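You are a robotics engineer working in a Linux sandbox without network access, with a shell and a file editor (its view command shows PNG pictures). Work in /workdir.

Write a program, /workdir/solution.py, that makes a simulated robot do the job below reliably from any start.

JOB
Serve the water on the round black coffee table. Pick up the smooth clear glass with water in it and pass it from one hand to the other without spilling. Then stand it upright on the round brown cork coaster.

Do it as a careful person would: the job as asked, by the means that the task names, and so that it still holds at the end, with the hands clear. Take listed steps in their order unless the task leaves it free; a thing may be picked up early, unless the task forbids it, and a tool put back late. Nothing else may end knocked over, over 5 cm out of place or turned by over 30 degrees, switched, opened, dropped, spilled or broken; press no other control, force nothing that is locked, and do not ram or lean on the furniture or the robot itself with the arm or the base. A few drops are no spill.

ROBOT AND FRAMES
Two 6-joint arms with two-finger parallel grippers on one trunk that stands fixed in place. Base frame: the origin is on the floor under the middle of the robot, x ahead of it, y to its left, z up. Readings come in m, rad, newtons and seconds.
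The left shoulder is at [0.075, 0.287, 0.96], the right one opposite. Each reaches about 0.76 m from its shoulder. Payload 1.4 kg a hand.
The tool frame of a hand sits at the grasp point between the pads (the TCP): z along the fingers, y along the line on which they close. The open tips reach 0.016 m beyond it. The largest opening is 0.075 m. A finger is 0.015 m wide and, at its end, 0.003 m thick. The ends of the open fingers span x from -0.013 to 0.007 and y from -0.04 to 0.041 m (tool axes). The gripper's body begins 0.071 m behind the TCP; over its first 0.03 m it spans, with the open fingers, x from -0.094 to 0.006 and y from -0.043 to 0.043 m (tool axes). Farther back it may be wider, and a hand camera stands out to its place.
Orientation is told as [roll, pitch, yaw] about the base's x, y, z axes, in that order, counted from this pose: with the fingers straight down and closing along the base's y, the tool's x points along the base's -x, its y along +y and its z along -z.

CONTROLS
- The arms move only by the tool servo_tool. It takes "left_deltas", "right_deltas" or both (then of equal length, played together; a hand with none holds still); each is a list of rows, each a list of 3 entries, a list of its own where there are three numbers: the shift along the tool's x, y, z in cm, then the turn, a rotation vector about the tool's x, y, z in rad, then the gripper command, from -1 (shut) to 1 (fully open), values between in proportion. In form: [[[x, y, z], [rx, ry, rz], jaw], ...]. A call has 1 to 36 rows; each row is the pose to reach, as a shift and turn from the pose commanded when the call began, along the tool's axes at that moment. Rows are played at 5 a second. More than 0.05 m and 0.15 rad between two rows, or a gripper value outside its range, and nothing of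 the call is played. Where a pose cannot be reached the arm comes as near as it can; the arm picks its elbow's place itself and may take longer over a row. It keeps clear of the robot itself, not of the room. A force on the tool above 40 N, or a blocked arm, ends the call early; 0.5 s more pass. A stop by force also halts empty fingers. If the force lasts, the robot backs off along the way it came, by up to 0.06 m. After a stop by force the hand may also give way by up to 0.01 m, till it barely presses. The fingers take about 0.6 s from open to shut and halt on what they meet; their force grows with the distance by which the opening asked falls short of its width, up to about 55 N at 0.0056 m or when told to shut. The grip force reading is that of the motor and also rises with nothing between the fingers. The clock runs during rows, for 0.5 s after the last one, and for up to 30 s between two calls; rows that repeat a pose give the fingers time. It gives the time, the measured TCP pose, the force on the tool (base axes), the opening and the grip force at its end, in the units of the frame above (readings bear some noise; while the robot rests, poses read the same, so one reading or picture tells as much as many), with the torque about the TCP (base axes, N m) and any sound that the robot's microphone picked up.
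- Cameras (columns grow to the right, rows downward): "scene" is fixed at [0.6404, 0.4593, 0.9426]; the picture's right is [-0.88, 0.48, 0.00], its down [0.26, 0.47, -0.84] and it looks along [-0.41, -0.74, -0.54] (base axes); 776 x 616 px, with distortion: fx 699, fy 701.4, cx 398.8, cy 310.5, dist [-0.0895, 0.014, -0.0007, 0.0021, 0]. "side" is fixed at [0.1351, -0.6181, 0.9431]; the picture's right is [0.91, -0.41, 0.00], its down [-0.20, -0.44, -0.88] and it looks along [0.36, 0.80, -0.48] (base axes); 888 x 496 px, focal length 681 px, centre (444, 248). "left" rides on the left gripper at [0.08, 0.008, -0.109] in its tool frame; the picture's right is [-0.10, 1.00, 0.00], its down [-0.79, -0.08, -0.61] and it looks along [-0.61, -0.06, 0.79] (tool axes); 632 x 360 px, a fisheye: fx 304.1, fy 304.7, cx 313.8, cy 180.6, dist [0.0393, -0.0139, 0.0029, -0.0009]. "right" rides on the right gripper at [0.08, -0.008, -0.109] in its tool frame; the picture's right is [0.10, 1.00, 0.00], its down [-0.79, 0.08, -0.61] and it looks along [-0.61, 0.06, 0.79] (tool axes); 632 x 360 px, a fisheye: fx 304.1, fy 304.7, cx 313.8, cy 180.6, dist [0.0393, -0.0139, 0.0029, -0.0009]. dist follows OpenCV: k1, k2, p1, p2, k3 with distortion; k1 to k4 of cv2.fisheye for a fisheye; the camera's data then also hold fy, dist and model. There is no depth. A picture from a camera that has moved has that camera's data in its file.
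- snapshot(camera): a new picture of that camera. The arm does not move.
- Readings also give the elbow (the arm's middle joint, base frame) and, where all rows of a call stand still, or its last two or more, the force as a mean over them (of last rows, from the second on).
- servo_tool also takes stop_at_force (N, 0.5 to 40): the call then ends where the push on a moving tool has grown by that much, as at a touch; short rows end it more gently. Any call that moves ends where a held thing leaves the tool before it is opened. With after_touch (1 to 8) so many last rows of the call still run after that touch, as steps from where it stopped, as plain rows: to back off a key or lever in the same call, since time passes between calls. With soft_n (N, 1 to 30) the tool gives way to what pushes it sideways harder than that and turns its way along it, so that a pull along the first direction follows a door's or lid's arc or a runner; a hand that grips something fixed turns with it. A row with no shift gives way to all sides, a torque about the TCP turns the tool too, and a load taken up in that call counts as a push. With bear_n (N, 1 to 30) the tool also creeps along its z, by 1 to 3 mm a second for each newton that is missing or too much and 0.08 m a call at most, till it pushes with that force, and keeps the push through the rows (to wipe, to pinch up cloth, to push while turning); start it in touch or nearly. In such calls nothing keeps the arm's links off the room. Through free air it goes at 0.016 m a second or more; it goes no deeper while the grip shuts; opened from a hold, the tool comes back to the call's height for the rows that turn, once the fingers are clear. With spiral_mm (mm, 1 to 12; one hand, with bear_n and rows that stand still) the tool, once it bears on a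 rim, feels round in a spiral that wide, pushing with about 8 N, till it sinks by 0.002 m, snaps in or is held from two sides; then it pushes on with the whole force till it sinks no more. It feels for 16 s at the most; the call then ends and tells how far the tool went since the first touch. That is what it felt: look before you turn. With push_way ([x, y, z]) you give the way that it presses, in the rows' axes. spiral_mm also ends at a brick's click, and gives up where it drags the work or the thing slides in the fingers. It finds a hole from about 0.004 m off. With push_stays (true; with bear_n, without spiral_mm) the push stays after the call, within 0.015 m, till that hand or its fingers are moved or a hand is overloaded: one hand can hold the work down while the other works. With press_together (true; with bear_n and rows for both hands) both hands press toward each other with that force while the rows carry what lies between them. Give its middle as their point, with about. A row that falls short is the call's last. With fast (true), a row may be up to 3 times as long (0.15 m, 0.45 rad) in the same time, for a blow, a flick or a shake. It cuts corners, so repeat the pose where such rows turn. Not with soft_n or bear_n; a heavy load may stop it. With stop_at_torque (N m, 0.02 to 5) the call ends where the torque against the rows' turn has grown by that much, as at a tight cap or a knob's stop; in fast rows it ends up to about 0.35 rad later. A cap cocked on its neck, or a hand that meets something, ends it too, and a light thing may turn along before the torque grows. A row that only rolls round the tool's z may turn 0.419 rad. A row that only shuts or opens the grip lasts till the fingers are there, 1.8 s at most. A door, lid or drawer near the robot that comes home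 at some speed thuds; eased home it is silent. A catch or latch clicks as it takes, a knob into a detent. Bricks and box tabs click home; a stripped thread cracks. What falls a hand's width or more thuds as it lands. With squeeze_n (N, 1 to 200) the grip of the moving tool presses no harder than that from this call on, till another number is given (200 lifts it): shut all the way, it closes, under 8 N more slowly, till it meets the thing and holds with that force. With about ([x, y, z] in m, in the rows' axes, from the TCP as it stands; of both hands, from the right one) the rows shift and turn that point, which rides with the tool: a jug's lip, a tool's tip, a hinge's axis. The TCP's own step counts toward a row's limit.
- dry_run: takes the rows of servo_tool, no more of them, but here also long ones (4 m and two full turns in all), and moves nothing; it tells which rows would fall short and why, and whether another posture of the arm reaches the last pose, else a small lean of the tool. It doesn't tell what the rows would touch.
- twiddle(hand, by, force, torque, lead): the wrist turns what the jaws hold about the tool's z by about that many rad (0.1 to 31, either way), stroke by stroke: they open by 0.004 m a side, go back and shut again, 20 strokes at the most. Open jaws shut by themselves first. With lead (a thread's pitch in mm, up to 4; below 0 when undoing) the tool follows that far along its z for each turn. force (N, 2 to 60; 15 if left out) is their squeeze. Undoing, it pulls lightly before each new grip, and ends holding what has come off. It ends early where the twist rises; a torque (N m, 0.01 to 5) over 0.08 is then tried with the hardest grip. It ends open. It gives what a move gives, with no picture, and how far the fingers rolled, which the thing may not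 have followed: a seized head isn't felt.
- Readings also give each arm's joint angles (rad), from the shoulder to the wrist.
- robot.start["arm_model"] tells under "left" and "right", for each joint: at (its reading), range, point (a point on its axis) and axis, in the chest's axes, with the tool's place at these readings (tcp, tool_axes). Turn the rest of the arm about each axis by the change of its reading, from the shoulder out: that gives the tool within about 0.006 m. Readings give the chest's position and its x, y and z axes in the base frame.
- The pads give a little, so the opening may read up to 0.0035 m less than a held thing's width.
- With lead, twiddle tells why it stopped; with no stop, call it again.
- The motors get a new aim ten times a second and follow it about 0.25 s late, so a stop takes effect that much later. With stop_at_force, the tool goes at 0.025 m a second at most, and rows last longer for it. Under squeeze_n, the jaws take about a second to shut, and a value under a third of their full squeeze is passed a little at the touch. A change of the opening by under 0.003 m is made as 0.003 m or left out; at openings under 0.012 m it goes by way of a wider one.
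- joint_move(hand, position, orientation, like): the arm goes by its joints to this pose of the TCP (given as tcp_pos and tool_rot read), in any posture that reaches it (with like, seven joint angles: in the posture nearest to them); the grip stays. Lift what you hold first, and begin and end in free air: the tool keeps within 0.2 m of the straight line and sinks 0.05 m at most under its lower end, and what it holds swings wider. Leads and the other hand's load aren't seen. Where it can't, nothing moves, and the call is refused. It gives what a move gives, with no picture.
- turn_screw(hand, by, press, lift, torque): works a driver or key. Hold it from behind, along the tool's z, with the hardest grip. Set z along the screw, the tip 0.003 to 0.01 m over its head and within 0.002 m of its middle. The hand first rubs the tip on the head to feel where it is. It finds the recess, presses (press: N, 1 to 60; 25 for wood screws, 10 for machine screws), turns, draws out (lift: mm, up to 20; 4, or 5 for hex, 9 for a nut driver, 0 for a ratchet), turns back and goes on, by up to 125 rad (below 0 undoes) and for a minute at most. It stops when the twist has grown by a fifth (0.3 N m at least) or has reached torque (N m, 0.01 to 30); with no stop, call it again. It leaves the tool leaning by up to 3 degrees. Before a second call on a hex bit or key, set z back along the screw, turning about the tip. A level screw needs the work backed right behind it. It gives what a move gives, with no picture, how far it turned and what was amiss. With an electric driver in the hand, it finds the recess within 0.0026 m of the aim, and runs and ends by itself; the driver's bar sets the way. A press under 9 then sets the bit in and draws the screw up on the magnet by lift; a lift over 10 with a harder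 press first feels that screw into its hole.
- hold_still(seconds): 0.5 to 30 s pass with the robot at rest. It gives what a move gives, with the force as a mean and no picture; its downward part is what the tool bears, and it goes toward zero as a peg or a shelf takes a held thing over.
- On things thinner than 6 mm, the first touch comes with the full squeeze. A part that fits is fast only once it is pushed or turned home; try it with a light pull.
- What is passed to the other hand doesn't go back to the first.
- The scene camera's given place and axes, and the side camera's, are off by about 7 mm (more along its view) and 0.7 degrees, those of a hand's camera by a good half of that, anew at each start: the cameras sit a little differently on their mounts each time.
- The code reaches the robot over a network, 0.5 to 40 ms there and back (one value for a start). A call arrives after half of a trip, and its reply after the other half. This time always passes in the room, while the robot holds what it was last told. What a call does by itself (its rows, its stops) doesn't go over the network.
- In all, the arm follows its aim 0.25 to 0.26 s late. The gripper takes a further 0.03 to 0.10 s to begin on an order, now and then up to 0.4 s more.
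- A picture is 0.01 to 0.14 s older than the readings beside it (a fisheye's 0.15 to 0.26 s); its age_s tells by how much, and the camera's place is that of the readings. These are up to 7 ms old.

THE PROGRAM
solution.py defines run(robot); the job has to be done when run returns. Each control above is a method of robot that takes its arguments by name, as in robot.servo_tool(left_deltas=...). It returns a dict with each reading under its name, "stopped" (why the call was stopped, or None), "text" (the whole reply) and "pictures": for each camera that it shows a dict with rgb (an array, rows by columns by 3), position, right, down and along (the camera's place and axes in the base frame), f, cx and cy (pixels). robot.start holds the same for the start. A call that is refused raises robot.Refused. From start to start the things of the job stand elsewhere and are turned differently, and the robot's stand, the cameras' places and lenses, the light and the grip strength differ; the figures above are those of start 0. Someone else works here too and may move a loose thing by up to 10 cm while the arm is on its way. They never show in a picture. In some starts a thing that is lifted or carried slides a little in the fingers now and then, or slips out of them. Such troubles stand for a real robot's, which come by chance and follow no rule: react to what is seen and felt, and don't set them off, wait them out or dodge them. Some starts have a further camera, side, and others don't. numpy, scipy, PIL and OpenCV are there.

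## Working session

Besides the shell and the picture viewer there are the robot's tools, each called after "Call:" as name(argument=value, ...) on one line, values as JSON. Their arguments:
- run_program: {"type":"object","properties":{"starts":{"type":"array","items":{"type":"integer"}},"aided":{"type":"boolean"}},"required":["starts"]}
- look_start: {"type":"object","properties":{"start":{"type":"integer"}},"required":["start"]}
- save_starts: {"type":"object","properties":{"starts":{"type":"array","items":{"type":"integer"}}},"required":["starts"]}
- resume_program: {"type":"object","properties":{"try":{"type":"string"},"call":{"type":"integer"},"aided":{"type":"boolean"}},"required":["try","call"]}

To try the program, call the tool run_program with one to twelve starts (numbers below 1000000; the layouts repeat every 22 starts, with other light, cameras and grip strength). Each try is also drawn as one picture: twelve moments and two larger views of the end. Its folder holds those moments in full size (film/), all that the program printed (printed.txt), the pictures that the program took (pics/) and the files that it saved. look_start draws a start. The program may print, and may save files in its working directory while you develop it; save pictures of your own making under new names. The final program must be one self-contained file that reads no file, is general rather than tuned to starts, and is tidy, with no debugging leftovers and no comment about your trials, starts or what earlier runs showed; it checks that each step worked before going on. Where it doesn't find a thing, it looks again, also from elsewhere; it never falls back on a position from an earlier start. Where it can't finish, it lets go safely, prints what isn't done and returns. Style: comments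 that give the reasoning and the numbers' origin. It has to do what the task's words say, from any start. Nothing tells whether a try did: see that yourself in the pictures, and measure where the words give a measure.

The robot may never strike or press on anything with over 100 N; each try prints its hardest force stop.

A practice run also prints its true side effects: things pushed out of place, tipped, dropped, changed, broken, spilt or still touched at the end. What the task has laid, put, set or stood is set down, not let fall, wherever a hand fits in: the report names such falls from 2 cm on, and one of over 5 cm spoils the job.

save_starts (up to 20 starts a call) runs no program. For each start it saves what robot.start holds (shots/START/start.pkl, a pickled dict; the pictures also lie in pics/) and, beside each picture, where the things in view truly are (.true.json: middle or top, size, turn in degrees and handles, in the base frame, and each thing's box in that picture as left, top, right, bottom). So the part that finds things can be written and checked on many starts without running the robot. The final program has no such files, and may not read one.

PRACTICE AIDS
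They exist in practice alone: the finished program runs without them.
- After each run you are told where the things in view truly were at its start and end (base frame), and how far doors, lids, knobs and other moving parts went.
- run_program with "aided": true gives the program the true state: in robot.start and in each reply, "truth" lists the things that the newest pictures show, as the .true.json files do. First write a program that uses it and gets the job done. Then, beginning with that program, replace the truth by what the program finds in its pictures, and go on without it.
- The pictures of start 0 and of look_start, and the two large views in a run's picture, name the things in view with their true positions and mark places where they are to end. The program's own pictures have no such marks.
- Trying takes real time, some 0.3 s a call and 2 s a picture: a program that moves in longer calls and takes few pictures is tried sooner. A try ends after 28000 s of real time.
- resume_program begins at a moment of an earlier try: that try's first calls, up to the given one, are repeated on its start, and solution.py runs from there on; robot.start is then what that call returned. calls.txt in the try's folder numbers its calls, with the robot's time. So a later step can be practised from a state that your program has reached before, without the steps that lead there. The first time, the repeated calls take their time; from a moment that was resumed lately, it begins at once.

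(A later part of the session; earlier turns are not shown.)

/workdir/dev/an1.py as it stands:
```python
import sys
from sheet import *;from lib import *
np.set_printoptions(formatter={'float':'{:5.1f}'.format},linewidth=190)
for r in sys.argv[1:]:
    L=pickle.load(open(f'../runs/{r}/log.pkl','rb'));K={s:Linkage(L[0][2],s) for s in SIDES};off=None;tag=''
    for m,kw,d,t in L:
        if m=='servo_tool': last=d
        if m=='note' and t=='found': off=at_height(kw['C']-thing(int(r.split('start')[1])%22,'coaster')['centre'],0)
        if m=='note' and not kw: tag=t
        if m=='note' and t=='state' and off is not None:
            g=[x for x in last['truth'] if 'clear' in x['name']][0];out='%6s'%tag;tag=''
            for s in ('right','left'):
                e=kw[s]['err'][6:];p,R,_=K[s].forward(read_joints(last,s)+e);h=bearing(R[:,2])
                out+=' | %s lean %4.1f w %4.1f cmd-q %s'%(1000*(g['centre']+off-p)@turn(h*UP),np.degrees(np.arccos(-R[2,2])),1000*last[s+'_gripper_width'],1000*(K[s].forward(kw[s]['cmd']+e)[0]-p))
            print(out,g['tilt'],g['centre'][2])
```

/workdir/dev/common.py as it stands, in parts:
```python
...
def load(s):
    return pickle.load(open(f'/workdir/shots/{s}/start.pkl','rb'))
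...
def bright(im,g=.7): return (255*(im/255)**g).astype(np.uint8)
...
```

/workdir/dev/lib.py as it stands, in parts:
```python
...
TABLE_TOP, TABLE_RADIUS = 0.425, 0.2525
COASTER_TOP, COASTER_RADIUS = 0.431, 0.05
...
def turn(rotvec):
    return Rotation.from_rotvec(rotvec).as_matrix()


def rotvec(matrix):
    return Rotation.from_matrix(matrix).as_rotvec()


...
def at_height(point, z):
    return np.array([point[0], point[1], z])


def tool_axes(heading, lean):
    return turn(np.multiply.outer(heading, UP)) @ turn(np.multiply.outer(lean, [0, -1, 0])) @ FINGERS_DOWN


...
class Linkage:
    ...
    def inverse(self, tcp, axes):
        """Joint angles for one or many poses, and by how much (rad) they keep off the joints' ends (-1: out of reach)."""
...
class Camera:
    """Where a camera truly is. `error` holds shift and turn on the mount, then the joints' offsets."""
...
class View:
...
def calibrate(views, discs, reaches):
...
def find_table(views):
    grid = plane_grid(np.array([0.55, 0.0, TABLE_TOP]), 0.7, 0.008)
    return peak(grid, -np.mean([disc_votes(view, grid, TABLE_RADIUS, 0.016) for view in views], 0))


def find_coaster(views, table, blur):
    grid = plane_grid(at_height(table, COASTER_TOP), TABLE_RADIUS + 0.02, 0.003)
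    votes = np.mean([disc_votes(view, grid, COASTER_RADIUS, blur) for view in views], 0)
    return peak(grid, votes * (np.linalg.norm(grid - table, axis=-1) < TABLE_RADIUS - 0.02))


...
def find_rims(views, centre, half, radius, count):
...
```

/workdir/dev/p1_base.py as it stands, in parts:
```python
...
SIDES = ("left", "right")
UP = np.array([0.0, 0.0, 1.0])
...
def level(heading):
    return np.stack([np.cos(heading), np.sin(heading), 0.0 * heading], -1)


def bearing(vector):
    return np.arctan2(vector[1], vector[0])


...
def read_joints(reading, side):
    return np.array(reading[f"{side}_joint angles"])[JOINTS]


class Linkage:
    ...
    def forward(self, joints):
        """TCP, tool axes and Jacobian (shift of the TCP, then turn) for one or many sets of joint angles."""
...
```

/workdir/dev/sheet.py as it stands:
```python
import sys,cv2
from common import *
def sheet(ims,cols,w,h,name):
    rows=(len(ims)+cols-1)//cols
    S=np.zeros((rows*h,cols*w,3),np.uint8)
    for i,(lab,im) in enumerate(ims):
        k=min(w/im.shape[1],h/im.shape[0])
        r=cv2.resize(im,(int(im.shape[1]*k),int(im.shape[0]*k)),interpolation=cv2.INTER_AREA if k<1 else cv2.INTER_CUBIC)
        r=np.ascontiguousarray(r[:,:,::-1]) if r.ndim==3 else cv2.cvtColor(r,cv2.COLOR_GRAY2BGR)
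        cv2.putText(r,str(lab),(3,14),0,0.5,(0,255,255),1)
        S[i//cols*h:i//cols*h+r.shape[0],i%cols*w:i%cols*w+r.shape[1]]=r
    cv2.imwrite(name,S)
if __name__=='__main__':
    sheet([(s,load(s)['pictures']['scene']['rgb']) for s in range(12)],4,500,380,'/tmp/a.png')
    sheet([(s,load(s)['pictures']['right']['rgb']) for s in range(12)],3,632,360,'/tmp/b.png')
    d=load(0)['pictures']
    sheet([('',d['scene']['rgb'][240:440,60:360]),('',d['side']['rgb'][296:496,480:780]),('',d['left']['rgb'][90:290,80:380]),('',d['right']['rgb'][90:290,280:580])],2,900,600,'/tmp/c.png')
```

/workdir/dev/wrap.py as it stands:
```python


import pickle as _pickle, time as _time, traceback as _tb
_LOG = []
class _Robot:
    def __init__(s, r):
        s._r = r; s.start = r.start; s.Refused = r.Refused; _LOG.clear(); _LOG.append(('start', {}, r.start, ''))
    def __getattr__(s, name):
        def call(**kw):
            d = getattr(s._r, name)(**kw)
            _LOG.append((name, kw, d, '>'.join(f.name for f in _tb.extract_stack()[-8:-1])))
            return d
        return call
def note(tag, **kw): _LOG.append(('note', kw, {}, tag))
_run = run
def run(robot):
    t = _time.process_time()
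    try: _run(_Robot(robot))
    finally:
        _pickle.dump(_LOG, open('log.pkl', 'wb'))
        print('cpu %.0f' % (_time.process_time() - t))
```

View /workdir/start0/pics/000_scene.png

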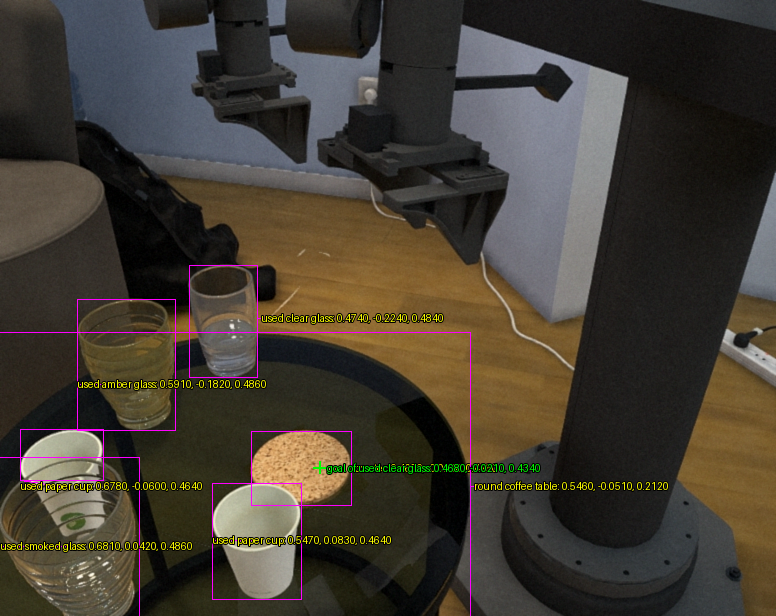

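View /workdir/runs/006_start2/film.png

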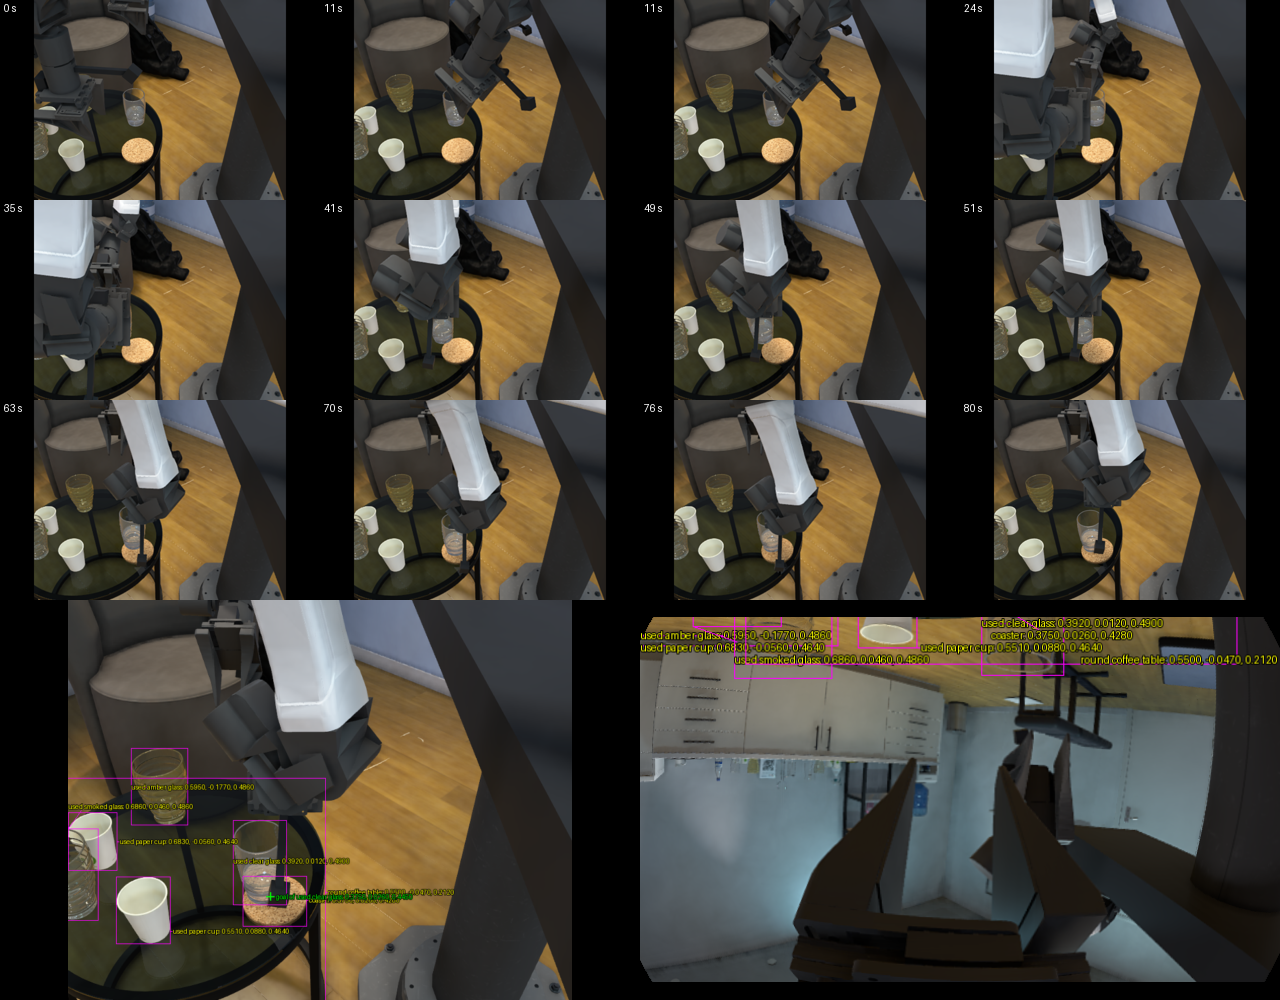

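```bash
cd /workdir/dev; cat > shows.py <<'EOF'
import sys
from sheet import *
r=sys.argv[1];L=pickle.load(open(f'../runs/{r}/log.pkl','rb'));ims=[];tag=''
for m,kw,d,t in L:
    if m=='note' and not kw: tag=t
    if m=='snapshot' and tag!='survey': ims.append((tag+' '+kw['camera'],bright(d['pictures'][kw['camera']]['rgb'])))
sheet(ims,4,480,274,'/tmp/a.png')
EOF
python shows.py 006_start2; python an1.py 006_start2
```

```text
survey | [ 27.5  38.5 -126.6] lean 59.7 w 41.0 cmd-q [ -3.2  -0.1  -2.6] | [303.8   1.9 -191.8] lean 59.5 w 41.0 cmd-q [ -1.0   0.2  -0.8] 0 0.484
   far | [ -2.2  36.3 -93.1] lean 60.5 w 41.0 cmd-q [ -1.4  -0.7  -4.1] | [304.4   1.3 -191.3] lean 59.5 w 41.0 cmd-q [ -1.1  -0.4  -0.3] 0 0.484
       | [ -0.1  35.0 -87.2] lean 59.7 w 41.0 cmd-q [ -1.2   0.2  -2.3] | [304.5   0.1 -191.5] lean 59.5 w 41.0 cmd-q [ -2.0  -0.5  -0.5] 0 0.484
       | [ -0.6  35.7 -87.7] lean 59.8 w 41.0 cmd-q [ -1.7   1.0  -1.0] | [304.5   0.1 -191.5] lean 59.5 w 41.0 cmd-q [ -2.0  -0.5  -0.5] 0 0.484
 hover | [ -1.3  35.5 -54.1] lean 59.8 w 41.0 cmd-q [ -1.9   0.1  -2.5] | [304.5   0.1 -191.5] lean 59.5 w 41.0 cmd-q [ -2.0  -0.5  -0.5] 0 0.484
       | [ -2.3  36.7 -55.2] lean 60.1 w 41.0 cmd-q [ -3.8  -0.5  -3.7] | [304.5   0.1 -191.5] lean 59.5 w 41.0 cmd-q [ -2.0  -0.5  -0.5] 0 0.484
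       | [ -1.4  35.4 -54.4] lean 60.1 w 41.0 cmd-q [ -4.2  -0.6  -4.1] | [304.5   0.1 -191.5] lean 59.5 w 41.0 cmd-q [ -2.0  -0.5  -0.5] 0 0.484
  down | [ -6.7  38.5 -53.6] lean 60.2 w  9.0 cmd-q [ -5.5  -0.8  -4.2] | [308.5  -2.9 -190.5] lean 59.5 w 41.0 cmd-q [ -2.0  -0.5  -0.5] 2 0.485
  shut | [ -6.2  39.8 -54.1] lean 58.2 w  8.7 cmd-q [  9.0   4.7  12.2] | [313.4 -17.9 -147.5] lean 59.5 w 41.0 cmd-q [ -2.0  -0.5  -0.5] 3 0.528
       | [ -6.2  39.0 -54.5] lean 58.9 w  8.7 cmd-q [  9.4   6.7  15.2] | [311.1  -6.7 -134.5] lean 59.5 w 41.0 cmd-q [ -2.2  -1.1  -0.5] 2 0.541
       | [ -5.9  39.0 -54.8] lean 59.8 w  8.7 cmd-q [  9.3   6.9  15.4] | [309.1  -4.8 -131.9] lean 59.5 w 41.0 cmd-q [ -1.6  -1.1   0.1] 2 0.543
  lift | [ -4.8  36.7 -55.3] lean 60.9 w  8.7 cmd-q [  4.1   7.2   7.8] | [174.2  27.8 -124.9] lean 59.5 w 41.0 cmd-q [ -1.6  -1.1   0.1] 2 0.55
       | [ -5.8  37.1 -54.7] lean 59.8 w  8.7 cmd-q [  5.1   7.0   8.0] | [177.2  23.8 -134.9] lean 59.5 w 41.0 cmd-q [ -1.6  -1.1   0.1] 3 0.54
       | [ -5.7  37.2 -56.0] lean 60.1 w  8.7 cmd-q [  4.7   6.0   8.1] | [176.2  24.8 -135.9] lean 59.5 w 41.0 cmd-q [ -1.6  -1.1   0.1] 2 0.539
       | [ -5.7  37.2 -56.0] lean 60.1 w  8.7 cmd-q [  4.7   6.0   8.1] | [ 55.0  25.2 -100.6] lean 60.5 w 41.0 cmd-q [ -1.8   0.1  -4.6] 2 0.539
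       | [ -5.5  36.9 -55.5] lean 60.1 w  8.7 cmd-q [  5.1   6.2   8.6] | [ 55.6  27.3 -95.4] lean 60.0 w 41.0 cmd-q [ -1.7  -0.4  -3.9] 2 0.539
       | [ -5.5  36.9 -55.5] lean 60.1 w  8.7 cmd-q [  5.1   6.2   8.6] | [ 55.6  27.3 -95.4] lean 60.0 w 41.0 cmd-q [ -1.6  -1.0  -3.3] 2 0.539
  lfar | [ -5.7  37.2 -55.7] lean 60.1 w  8.7 cmd-q [  4.8   6.0   8.4] | [  9.4  28.6 -90.9] lean 59.9 w 41.0 cmd-q [ -0.2   0.2  -3.8] 2 0.539
       | [ -6.1  37.9 -56.1] lean 60.2 w  8.7 cmd-q [  4.0   5.7   7.9] | [  8.3  25.8 -91.9] lean 60.1 w 41.0 cmd-q [ -1.5   2.1  -4.7] 2 0.539
       | [ -6.1  37.9 -56.1] lean 60.2 w  8.7 cmd-q [  4.0   5.7   7.9] | [ 10.0  25.3 -91.0] lean 60.0 w 41.0 cmd-q [ -3.3   2.3  -4.7] 2 0.539
lhover | [ -6.1  38.9 -56.1] lean 60.2 w  8.7 cmd-q [  4.0   5.7   7.9] | [  6.2  27.3 -55.3] lean 60.0 w 41.0 cmd-q [ -0.6   1.0  -4.1] 2 0.539
       | [ -6.1  38.9 -56.1] lean 60.2 w  8.7 cmd-q [  4.0   5.7   7.9] | [  4.6  25.4 -56.0] lean 60.1 w 41.0 cmd-q [ -1.3   1.3  -4.1] 2 0.539
       | [ -6.1  38.9 -56.1] lean 60.2 w  8.5 cmd-q [  4.0   5.7   7.9] | [  4.6  25.4 -56.0] lean 60.1 w 41.0 cmd-q [ -2.0   1.6  -4.1] 2 0.539
 ldown | [ -6.4  35.9 -57.1] lean 60.1 w  8.5 cmd-q [  2.0   4.7   8.0] | [  3.2  35.0 -56.0] lean 60.1 w  6.5 cmd-q [  2.5   1.7  -3.0] 2 0.538
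 lshut | [ -0.6  45.0 -67.6] lean 61.1 w 37.6 cmd-q [ -1.1   3.1   4.5] | [  0.6  33.9 -56.9] lean 58.4 w  6.1 cmd-q [  7.5  -3.7   3.0] 3 0.531
 ropen | [ 17.9  41.8 -96.4] lean 61.2 w 37.6 cmd-q [  2.5   0.8   6.5] | [  0.6  33.9 -57.9] lean 58.4 w  6.1 cmd-q [  7.5  -3.7   3.0] 3 0.53
       | [200.4  42.4 -140.9] lean 60.8 w 37.6 cmd-q [  6.4   0.2   9.5] | [  0.3  34.1 -58.1] lean 58.4 w  6.1 cmd-q [  6.7  -3.3   2.8] 3 0.53
       | [198.4  38.4 -138.9] lean 60.8 w 37.6 cmd-q [  6.4   0.2   9.5] | [  0.8  34.3 -57.3] lean 58.6 w  6.1 cmd-q [ 10.8  -6.3   8.7] 3 0.532
       | [196.4  33.3 -135.9] lean 60.8 w 37.6 cmd-q [  6.4   0.2   9.5] | [  1.6  35.2 -57.3] lean 59.6 w  6.1 cmd-q [ 10.6  -7.4  11.7] 3 0.535
       | [195.1  75.3 -151.9] lean 60.8 w 37.6 cmd-q [  6.4   0.2   9.5] | [  1.0  37.3 -56.6] lean 60.4 w  6.1 cmd-q [  6.7  -6.6   7.8] 2 0.519
       | [196.1  79.3 -154.9] lean 60.8 w 37.6 cmd-q [  6.4   0.2   9.5] | [  0.8  36.7 -57.1] lean 60.3 w  6.1 cmd-q [  7.4  -6.9   8.8] 2 0.516
       | [197.8  82.9 -157.1] lean 60.8 w 37.6 cmd-q [  6.1   1.0   9.3] | [  0.1  36.5 -56.9] lean 59.7 w  6.1 cmd-q [ 10.9  -7.6  11.8] 2 0.514
  over | [196.8  80.9 -173.1] lean 60.8 w 37.6 cmd-q [  6.1   1.0   9.3] | [  1.2  36.8 -56.4] lean 59.7 w  6.1 cmd-q [  9.4  -7.7   8.3] 2 0.498
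       | [196.8  80.9 -177.1] lean 60.8 w 37.6 cmd-q [  6.1   1.0   9.3] | [  1.1  36.7 -56.5] lean 59.7 w  6.1 cmd-q [  9.3  -7.6   7.2] 2 0.494
       | [195.8  79.9 -180.1] lean 60.8 w 37.6 cmd-q [  6.1   1.0   9.3] | [  1.1  37.2 -56.3] lean 59.9 w  6.1 cmd-q [  8.9  -6.5   5.5] 2 0.491
       | [190.8  75.8 -180.1] lean 60.8 w 37.6 cmd-q [  6.1   1.0   9.3] | [  3.0  37.2 -55.8] lean 60.9 w  6.1 cmd-q [  5.0  -3.5   1.0] 3 0.491
       | [186.9  71.8 -180.1] lean 60.8 w 37.6 cmd-q [  6.1   1.0   9.3] | [  4.0  38.6 -55.2] lean 61.9 w  6.1 cmd-q [  2.6  -0.5  -3.5] 3 0.491
       | [182.9  68.8 -180.1] lean 60.8 w 37.6 cmd-q [  6.1   1.0   9.3] | [  5.1  38.7 -55.1] lean 62.9 w  6.1 cmd-q [ -0.2   2.3  -8.3] 3 0.491
   set | [181.8  66.5 -181.9] lean 60.8 w 37.6 cmd-q [  5.5   1.0   8.5] | [  5.5  40.9 -57.8] lean 63.3 w 37.1 cmd-q [ -0.9   3.1 -10.1] 0 0.49
       | [181.8  66.5 -181.9] lean 60.8 w 37.6 cmd-q [  5.5   1.0   8.5] | [ 22.0  43.0 -137.4] lean 61.6 w 37.1 cmd-q [  1.9  -1.4   5.1] 0 0.49
```

View /tmp/a.png

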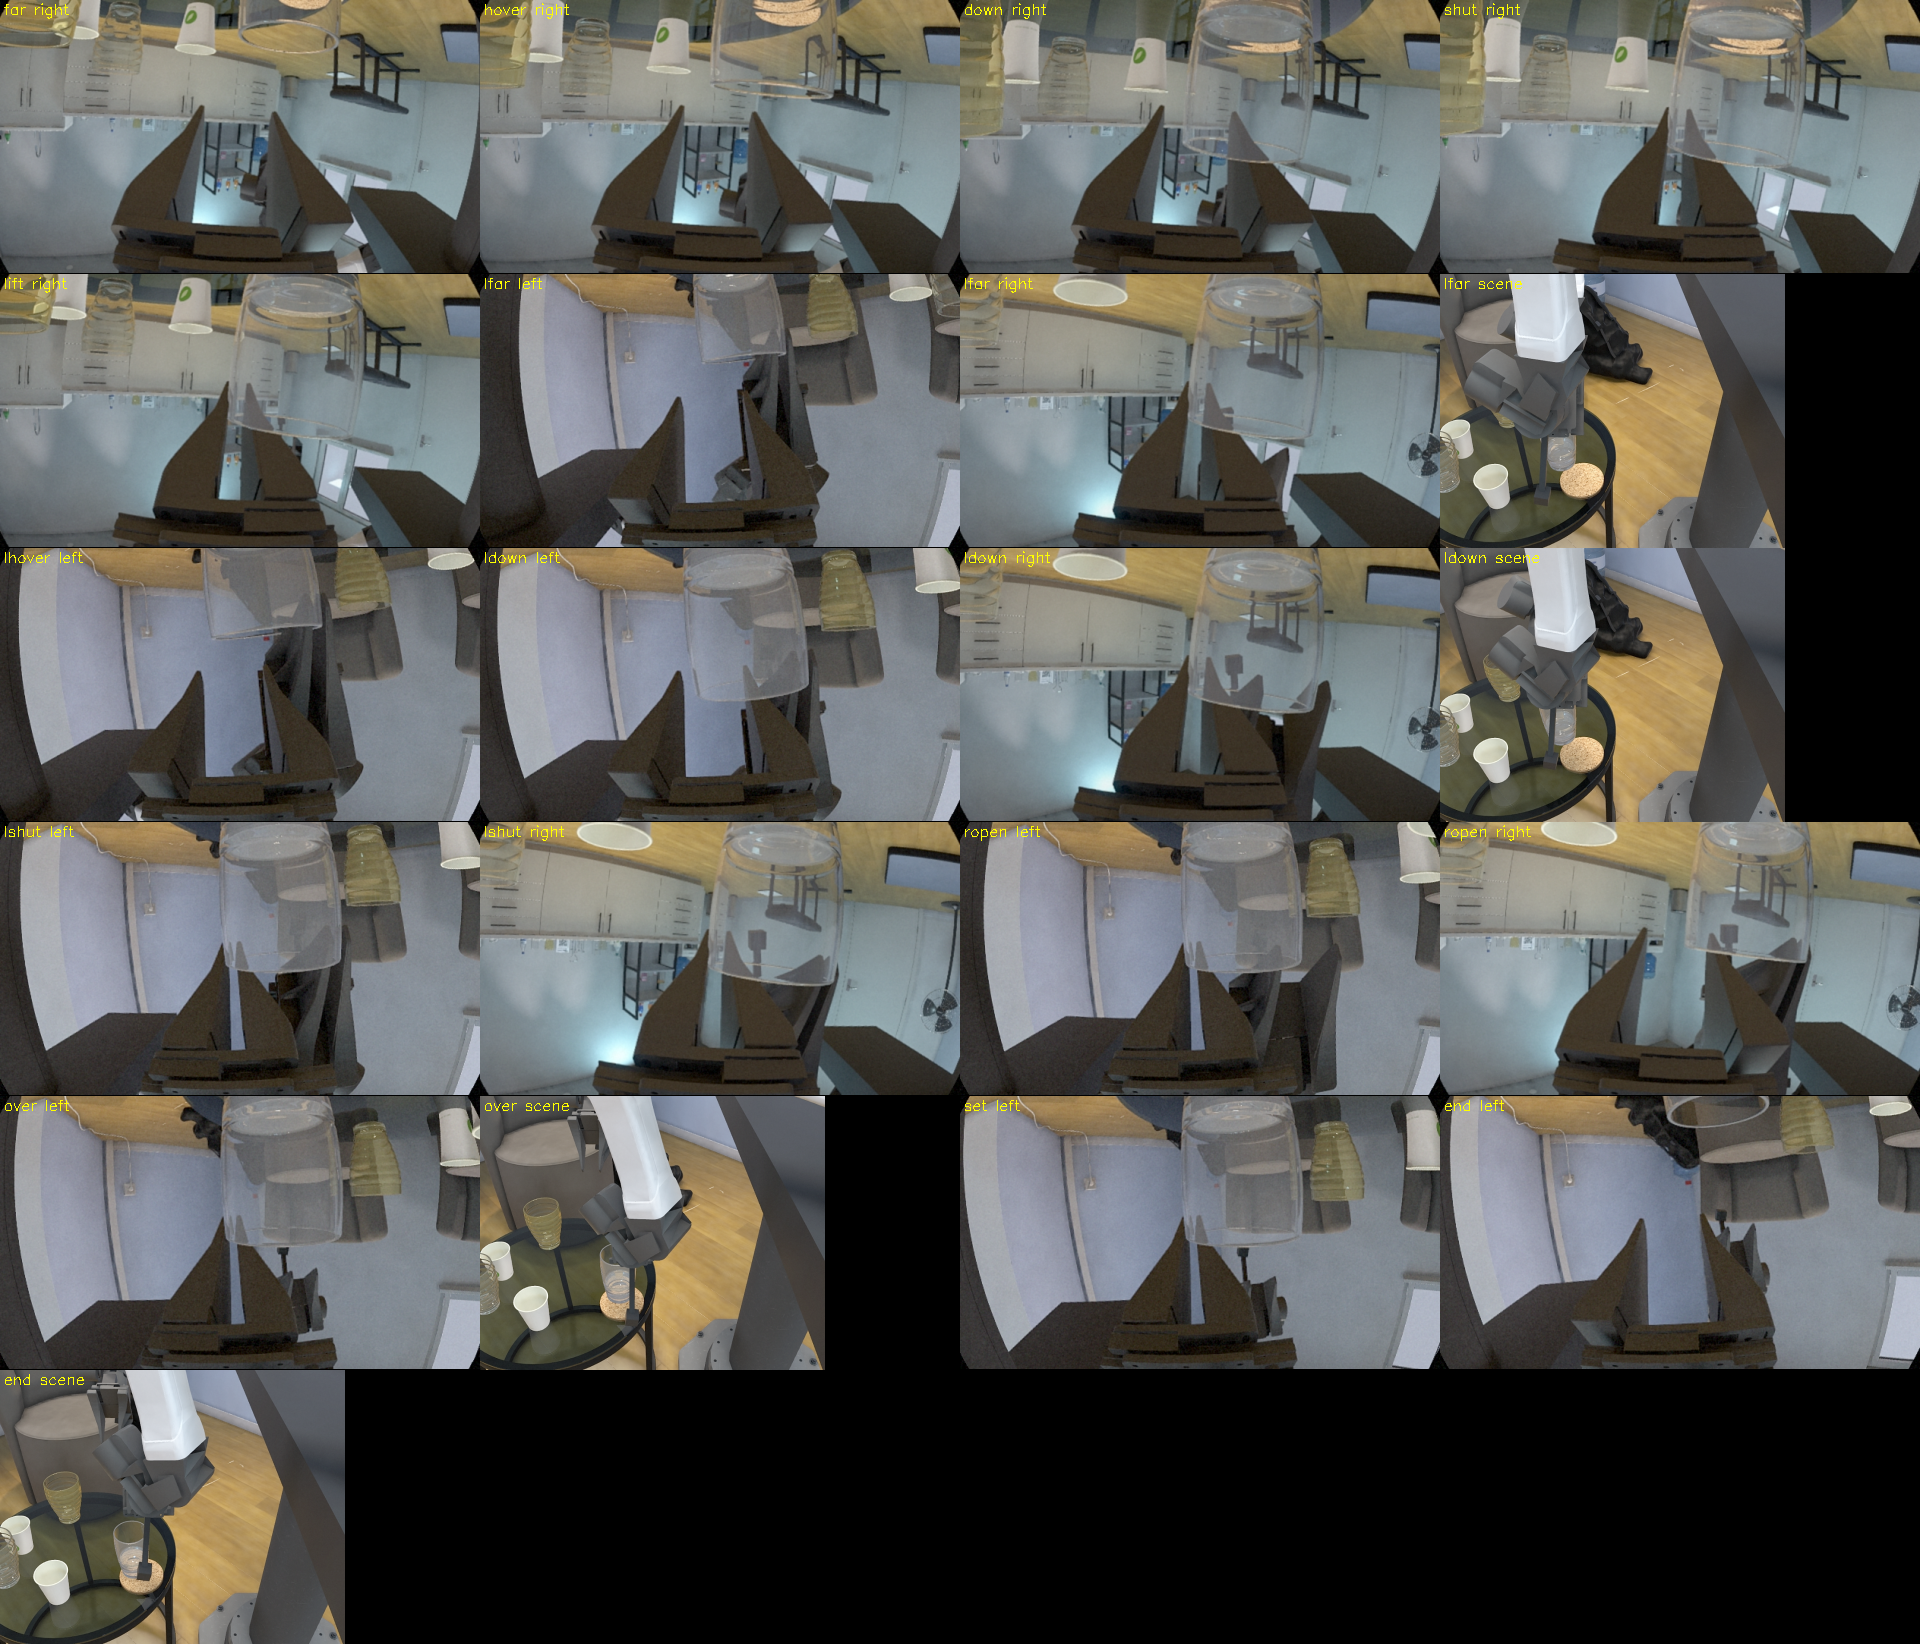

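```bash
cd /workdir/dev; cat > an3.py <<'EOF'
import sys
from sheet import *;from lib import *
np.set_printoptions(formatter={'float':'{:6.1f}'.format},linewidth=190)
for r in sys.argv[1:]:
  L=pickle.load(open(f'../runs/{r}/log.pkl','rb'));K={s:Linkage(L[0][2],s) for s in SIDES}
  for s in SIDES:
    o=SIDES[s=='left'];D=[];prev=None
    for m,kw,d,t in L:
        if m=='servo_tool': last=d
        if m=='note' and t=='state':
            q=read_joints(last,s);g=[x for x in last['truth'] if 'clear' in x['name']][0]
            held=lambda s:.002<last[s+'_gripper_width']<.02
            if prev is not None and not(held(s) and (held(o) or g['centre'][2]<.5)):
                p,R,J=K[s].forward(q+kw[s]['err'][6:]);c=.035*level(bearing(R[:,2])+np.pi/2)-.07*UP
                D.append((kw[s]['cmd']-q,q-prev,np.r_[UP,np.cross(c,UP)]@J*held(s),np.r_[last[s+'_wrist_force'],last[s+'_moment']]@K[s].forward(q)[2]))
            prev=q
    e,v,tau,T=np.moveaxis(np.array(D),1,0);out=[]
    for j in range(6):
        k=abs(v[:,j])>.012;A=np.c_[np.sign(v[k,j]),tau[k,j],np.ones(k.sum())];x=np.linalg.lstsq(A,e[k,j],rcond=1e-3)[0];y=np.linalg.lstsq(A,-T[k,j],rcond=1e-3)[0]
        out.append(np.r_[x*1000,1000*np.std(A@x-e[k,j]),np.polyfit(e[:,j],-T[:,j],1)[0],y[1]])
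    out=np.array(out).T;print(r[9:],s[0],'fric',out[0],'load',out[1,1:],'c',out[2],'\n      rms',out[3],'kp',out[4],'W',out[5,1:])
EOF
python an3.py 006_start{0,2,5,6,8}; python - <<'EOF'
import pickle
L=pickle.load(open('/workdir/runs/006_start3/log.pkl','rb'))
for m,kw,d,t in L:
    if m=='servo_tool' and d['stopped']: print(d['text'][:2500]);break
print(L[0][2]['arm_model']['right'])
print(L[0][2]['truth'])
EOF
```

```text
0 l fric [   3.8   10.5    4.7    9.8    6.6    9.4] load [  33.0   33.6  344.3  363.2  345.6] c [   0.8    0.5   -3.3   11.6    1.7   -2.0] 
      rms [   1.0    4.8    3.0    7.0    1.6    4.2] kp [  88.6   63.7   36.2    2.2    9.2    5.1] W [   2.6    1.0    1.2   -1.1    6.7]
0 r fric [   3.4   12.2    5.7   -0.3    6.3    3.8] load [  40.8   25.9  232.3  271.9  314.0] c [   0.9   -2.2   -2.0   -0.5    1.0    0.1] 
      rms [   1.9    2.7    3.4    7.0    4.0    2.1] kp [  37.6   64.2   86.5   14.2    1.4    2.5] W [   3.0    5.3    6.6    1.5    1.1]
2 l fric [   3.1   11.2    2.9    5.7    5.0    5.1] load [  30.3   15.9  341.9  161.6  169.3] c [   0.1   -1.4   -1.7    5.1   -2.0   -3.7] 
      rms [   1.0    3.4    3.3    5.4    4.5    3.6] kp [  80.9   31.9   17.9   -2.8    2.4    3.2] W [  -0.3   -2.2   -1.1   -0.2    2.7]
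2 r fric [   3.1   13.1    3.3    5.1    8.5    4.2] load [  29.4   56.3  307.4  295.6  -11.0] c [  -0.5   -2.6   -3.2    3.7   -2.9   -2.2] 
      rms [   1.7    3.4    3.5    8.1    3.0    3.2] kp [  59.5   45.9   38.0    6.4    4.0    1.3] W [   3.5    5.5    6.5    2.1   -1.7]
5 l fric [   3.1   17.7   10.2    5.8    4.6    6.1] load [  52.1   20.3  330.2  203.1  425.9] c [   0.5    1.2   -4.6    5.4   -0.8    1.6] 
      rms [   2.3    6.1   17.6   11.7    5.1    2.6] kp [  59.8   38.0    7.9    3.3    5.6    4.0] W [   1.4    1.7    1.4    3.6    0.5]
5 r fric [   3.1   10.1    3.6   -1.9    5.2    6.4] load [  46.4   14.3  249.8  311.9  323.2] c [   1.8    1.3   -0.5    3.6    0.4    0.1] 
      rms [   1.1    6.9    3.5    4.9    4.0    3.3] kp [ 103.6   58.8   42.5    0.5   17.3   13.8] W [   4.8    4.6    6.1    4.4    6.8]
6 l fric [   3.2   30.7   55.2   -1.5    5.6    5.3] load [  98.0 -367.2  386.3  164.2  141.6] c [   0.9   12.8  -48.7   15.3   -3.3    1.8] 
      rms [   0.8   50.1  111.8   56.4    1.9    1.7] kp [ 113.4    0.8    2.9   -3.5    5.7    8.2] W [   1.3    0.2    2.5   -0.6    4.2]
6 r fric [   2.4   12.8    8.3    4.4    7.8    6.2] load [  41.3   34.8  211.4  249.0   81.0] c [   0.3   -1.4   -1.7    4.8   -3.0   -1.5] 
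      rms [   1.6    3.1    3.7    8.6    4.6    3.7] kp [  30.3   53.4   76.8    6.2   -3.0    8.4] W [   4.2    6.6    2.8    3.1    3.3]
8 l fric [   2.4    9.9    3.0    3.8    7.6    5.0] load [  24.3   61.7  305.3  284.1   98.6] c [  -0.1    2.9   -2.2    5.9   -0.5   -2.3] 
      rms [   1.4    5.9    4.4    4.2    4.6    3.5] kp [  29.5   70.2   56.0    3.7   10.0    3.1] W [   2.1    2.0    2.4    1.7    0.8]
8 r fric [   2.6   11.1    5.4    3.8    6.1    6.7] load [  41.4   44.5  227.8  252.4  238.8] c [  -2.1    1.4   -4.3    4.6   -1.9   -2.2] 
      rms [   1.8    5.9    4.5    8.0    3.2    4.6] kp [  31.0   61.1   90.2    8.9    0.0    3.2] W [   2.9    3.1    3.6    2.8    1.3]
clock: 29.8
left_tcp_pos: [0.3929, 0.2267, 0.6794]
left_tool_rot: [-0.007, -1.042, -1.555]
left_wrist_force: [-0.1, -0.2, 0.0]
left_moment: [-0.03, 0.02, 0.02]
left_gripper_width: 0.041
left_finger_force: 0.0
left_joint angles: [-0.145, 1.009, 0.0, 1.927, 0.436, 0.545, -1.833]
left_elbow: [0.3009, 0.3349, 1.1012]
right_tcp_pos: [0.5042, -0.143, 0.5953]
right_tool_rot: [0.061, -1.045, 0.995]
right_wrist_force: [-0.9, -0.1, -0.9]
right_moment: [-0.01, -0.01, -0.03]
right_gripper_width: 0.0
right_finger_force: 34.1
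right_joint angles: [0.127, 1.367, 0.0, 1.782, -0.803, 0.798, -0.564]
right_elbow: [0.336, -0.2648, 1.0138]
right joints allow a turn about the tool's z of: [2.618, -1.396]
chest position: [-0.0002, 0.0, 0.9601]
chest axes: [[1.0, 0.0, 0.0], [0.0, 1.0, 0.0], [0.0, 0.0, 1.0]]
stopped in row 10 (right hand): the held thing left the tool; the commanded pose is now the measured one
{'at': [0.27803, 0.8793, 0.0, 1.7839, 0.46565, 1.56312, 0.27751], 'range': [[-2.58309, 3.01942], [-1.53589, 2.05949], [0.0, 0.0], [0.03491, 3.05433], [-1.53589, 1.53589], [0.03491, 3.10669], [-2.05949, 2.05949]], 'point': [[0.06, -0.3, -0.0409], [0.0792, -0.2945, 0.0], [0.0792, -0.2945, 0.0], [0.2748, -0.2387, 0.1683], [0.4344, -0.1931, -0.0216], [0.4733, -0.182, -0.095], [0.4357, -0.1925, -0.1308]], 'axis': [[0.0, 0.0, 1.0], [-0.2744, 0.9616, 0.0], [0.0, 0.0, 0.0], [-0.2744, 0.9616, 0.0], [-0.2744, 0.9616, 0.0], [-0.9615, -0.2744, -0.0127], [0.0101, 0.0109, -0.9999]], 'slides': [False, False, False, False, False, False, False], 'tcp': [0.393, -0.1911, -0.2623], 'tool_axes': [[-1.0, -0.0005, -0.0101], [-0.0006, 0.9999, 0.0109], [0.0101, 0.0109, -0.9999]]}
[{'name': 'used clear glass', 'centre': [0.485, -0.126, 0.484], 'size': [0.074, 0.072, 0.118], 'yaw': 66.0, 'tilt': 0, 'foot_top_z': [0.425, 0.543]}, {'name': 'coaster', 'centre': [0.438, 0.057, 0.428], 'size': [0.1, 0.1, 0.006], 'yaw': 126.0, 'tilt': 0, 'foot_top_z': [0.425, 0.431]}, {'name': 'used amber glass', 'centre': [0.635, -0.141, 0.486], 'size': [0.092, 0.09, 0.122], 'yaw': 45.0, 'tilt': 0, 'foot_top_z': [0.425, 0.547]}, {'name': 'used paper cup', 'centre': [0.591, 0.124, 0.464], 'size': [0.066, 0.065, 0.078], 'yaw': 10.0, 'tilt': 0, 'foot_top_z': [0.425, 0.503]}, {'name': 'used smoked glass', 'centre': [0.726, 0.082, 0.486], 'size': [0.092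, 0.09, 0.122], 'yaw': 45.0, 'tilt': 0, 'foot_top_z': [0.425, 0.547]}, {'name': 'used paper cup', 'centre': [0.723, -0.019, 0.464], 'size': [0.066, 0.065, 0.078], 'yaw': 165.0, 'tilt': 0, 'foot_top_z': [0.425, 0.503]}]
```

```bash
cd /workdir/dev; cat > e6.py <<'EOF'

FRICTION=np.array([2.8,10,4,3.5,5,4.5])/1000
SAG=np.repeat([.036,.28],3)
class Arm:
    def __init__(s,cam,start):
        s.cam=cam;s.side=cam.name;s.L=cam.linkage;s.q=read_joints(start,s.side);s.cmd=s.q.copy();s.aim=s.q.copy();s.jaw=1.
        s.trim=np.zeros(6);s.lead=np.zeros(6);s.load=0.;s.com=np.array([.06,.035,.035])
    def pose(s): return s.L.forward(s.q+s.cam.error[6:])[:2]
class Stop(Exception): pass
def run(robot):
    try: run2(robot)
    except Stop: pass
def run2(robot):
    st=robot.start;cams={c:Camera(st,c) for c in st['pictures']};A={s:Arm(cams[s],st) for s in SIDES};last=[st]
    def play(paths,loads={}):
        kw={}
        for s,Q in paths.items():
            a=A[s];leads=[]
            for q in Q:
                a.lead=np.clip(a.lead+10*(q-a.aim),-FRICTION,FRICTION);a.aim=q;leads.append(a.lead)
            _,R,J=a.L.forward(Q+a.cam.error[6:]);lev=J[:,2]+np.einsum('ni,nij->nj',np.cross(R@a.com,UP),J[:,3:])
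            sh=np.linspace(a.load,loads.get(s,a.load),len(Q)+1)[1:,None];a.load=sh[-1,0];a.lev=lev[-1]
            Q=Q+leads+a.trim+sh*lev*SAG
            p0,R0,_=a.L.forward(a.cmd);p,R,_=a.L.forward(Q);a.cmd=Q[-1]
            kw[s+'_deltas']=[[u.tolist(),v.tolist(),a.jaw] for u,v in zip(100*(p-p0)@R0,rotvec(R0.T@R))]
        d=last[0]=robot.servo_tool(**kw)
        for s in SIDES: A[s].q=read_joints(d,s)
        note('state',**{s:dict(cmd=A[s].cmd,aim=A[s].aim,err=cams[s].error.copy(),load=A[s].load,lev=getattr(A[s],'lev',None),trim=A[s].trim.copy()) for s in SIDES})
        if d['stopped']: print('STOP',d['stopped']);snap('stop','left','right','scene');robot.hold_still(seconds=1);raise Stop
    def go(v=.03,**goals):
        D={}
        for s,(p,R) in goals.items():
            a=A[s];p0,R0,_=a.L.forward(a.aim+a.cam.error[6:]);D[s]=(p0,R0,p-p0,rotvec(R@R0.T))
        n=min(34,2+int(1.5*max(max(np.linalg.norm(d[2]),np.linalg.norm(d[3])/4) for d in D.values())/v));t=np.minimum(1,np.arange(1,n+2)/n)[:,None];t=t*t*(3-2*t);paths={}
        for s,(p0,R0,dp,dr) in D.items():
            a=A[s];Q,m=a.L.inverse(p0+t*dp,turn(t*dr)@R0);paths[s]=Q-a.cam.error[6:]
            if m.min()<.05: print('reach',s,m.round(2),Q[m.argmin()].round(2))
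        play(paths)
    def settle(*sides):
        for i in range(2):
            for s in sides:
                a=A[s];e=a.aim-a.q;e=e*(abs(e)>.0015);a.trim=np.clip(a.trim+e,-.03,.03);a.lead=np.clip(a.lead+10*e,-FRICTION,FRICTION)
            play({s:np.tile(A[s].aim,(2,1)) for s in sides})
    def snap(tag,*names):
        note(tag);return [View(cams[c],robot.snapshot(camera=c)['pictures'][c],last[0]) for c in names]
    def jaw(s,v):
        A[s].jaw=v;play({s:np.tile(A[s].aim,(4,1))});print(s,'w',last[0][s+'_gripper_width'],[t['tilt'] for t in last[0]['truth'] if 'clear' in t['name']]);return last[0][s+'_gripper_width']
    def load(**kw): note('load');play({s:np.tile(A[s].aim,(5,1)) for s in kw},kw)
    def wiggle(s):
        for k in (1,-1):
            note('wig'+s);play({s:A[s].aim+k*np.array([.5,1,1,.7,.4,.15,0,0])[:,None]*np.array([.015,.025,-.025,.03,.03,.03])})
    T,_=find_table([View(cams[c],p,st) for c,p in st['pictures'].items()]);V=[];mid=bearing(T)
    for h,d,z,l in ((35,.22,.78,0),(80,.2,.73,15),(60,.2,.70,35),(25,.26,.67,30)):
        go(**{s:(at_height(T-d*level(mid+k*np.radians(h)),z),tool_axes(mid+k*np.radians(h),np.radians(l))) for s,k in (('left',-1),('right',1))})
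        V+=snap('survey',*SIDES)
    V+=snap('survey',*[c for c in cams if c not in SIDES])
    calibrate(V,[(T,TABLE_RADIUS,False)],(40,20));C,s2=find_coaster(V,T,.009)
    calibrate(V,[(T,TABLE_RADIUS,False),(C,COASTER_RADIUS,True)],(16,8,4,3))
    g,sc=find_rims(V,at_height(T,.543),.26,.0347,1)[0];note('found',g=g,C=C,T=T,errs={c:cams[c].error.copy() for c in cams})
    th=np.radians(62);depth=.009;print('score %.2f'%sc,list(cams))
    def pinch(rim,h,up=0,back=0): return rim+.033*level(h-np.pi/2)+(up-depth)*UP-back*level(h),tool_axes(h,th)
    def head(s,p,k):
        v=p-A[s].L.points[0];return bearing(v)+k*np.interp(np.hypot(*v[:2]),[.3,.5,.6],[.95,.6,.3])
    def true(d,n='clear'): return np.array([t['centre'] for t in d['truth'] if n in t['name']][0])
    h=head('right',g,1);H=np.array([.44,np.clip(C[1],-.06,.06),.61]);A['right'].jaw=A['left'].jaw=0
    go(right=pinch(g,h,.07,.03),left=pinch(H,-np.pi/2,.08,.17));snap('far','right','scene')
    go(.015,right=pinch(g,h,.035));settle('right');snap('hover','right','scene')
    if np.linalg.norm((true(last[0])-g)[:2])>.012:
        print('moved');g=at_height(true(last[0])+C-true(st,'coaster'),g[2]);h=head('right',g,1);go(.015,right=pinch(g,h,.035));settle('right');snap('hover','right','scene')
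    go(.008,right=pinch(g,h));settle('right');snap('down','right')
    if jaw('right',-1)<.002: return
    snap('shut','right');load(right=1)
    go(.01,right=pinch(g,h,.06));settle('right');snap('lift','right');wiggle('right')
    go(.02,right=pinch(H,np.pi/2));settle('right');wiggle('right')
    go(.02,left=pinch(H,-np.pi/2,.04,.05));snap('lfar','left','right')
    go(.01,left=pinch(H,-np.pi/2,.035,.003));settle('left');snap('lhover','left')
    go(.008,left=pinch(H,-np.pi/2,0,.003));settle('left');snap('ldown','left','right')
    if jaw('left',-1)<.002: return
    snap('lshut','left','right');load(left=1,right=0)
    jaw('right',-.3);snap('ropen','left','right')
    go(.01,right=pinch(H,np.pi/2,.03,.01));go(right=pinch(H,np.pi/2,.08,.2));settle('left');wiggle('left')
    h=head('left',C,-1);c=at_height(C,.549)
    go(.02,left=pinch(c,h,.03));wiggle('left');settle('left');snap('over','left','scene')
    go(.006,left=pinch(c,h));load(left=0)
    snap('set','left');jaw('left',-.2);go(.01,left=pinch(c,h,.08,.01));snap('end','left','scene');wiggle('left');wiggle('right')
EOF
cat lib.py e6.py wrap.py > ../solution.py; python -c "
from lib import *
R=tool_axes(0,np.radians(62));print(R.T@np.array([0,.035,-.07]))"
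```

```text
[0.06180633 0.035      0.03286301]
```

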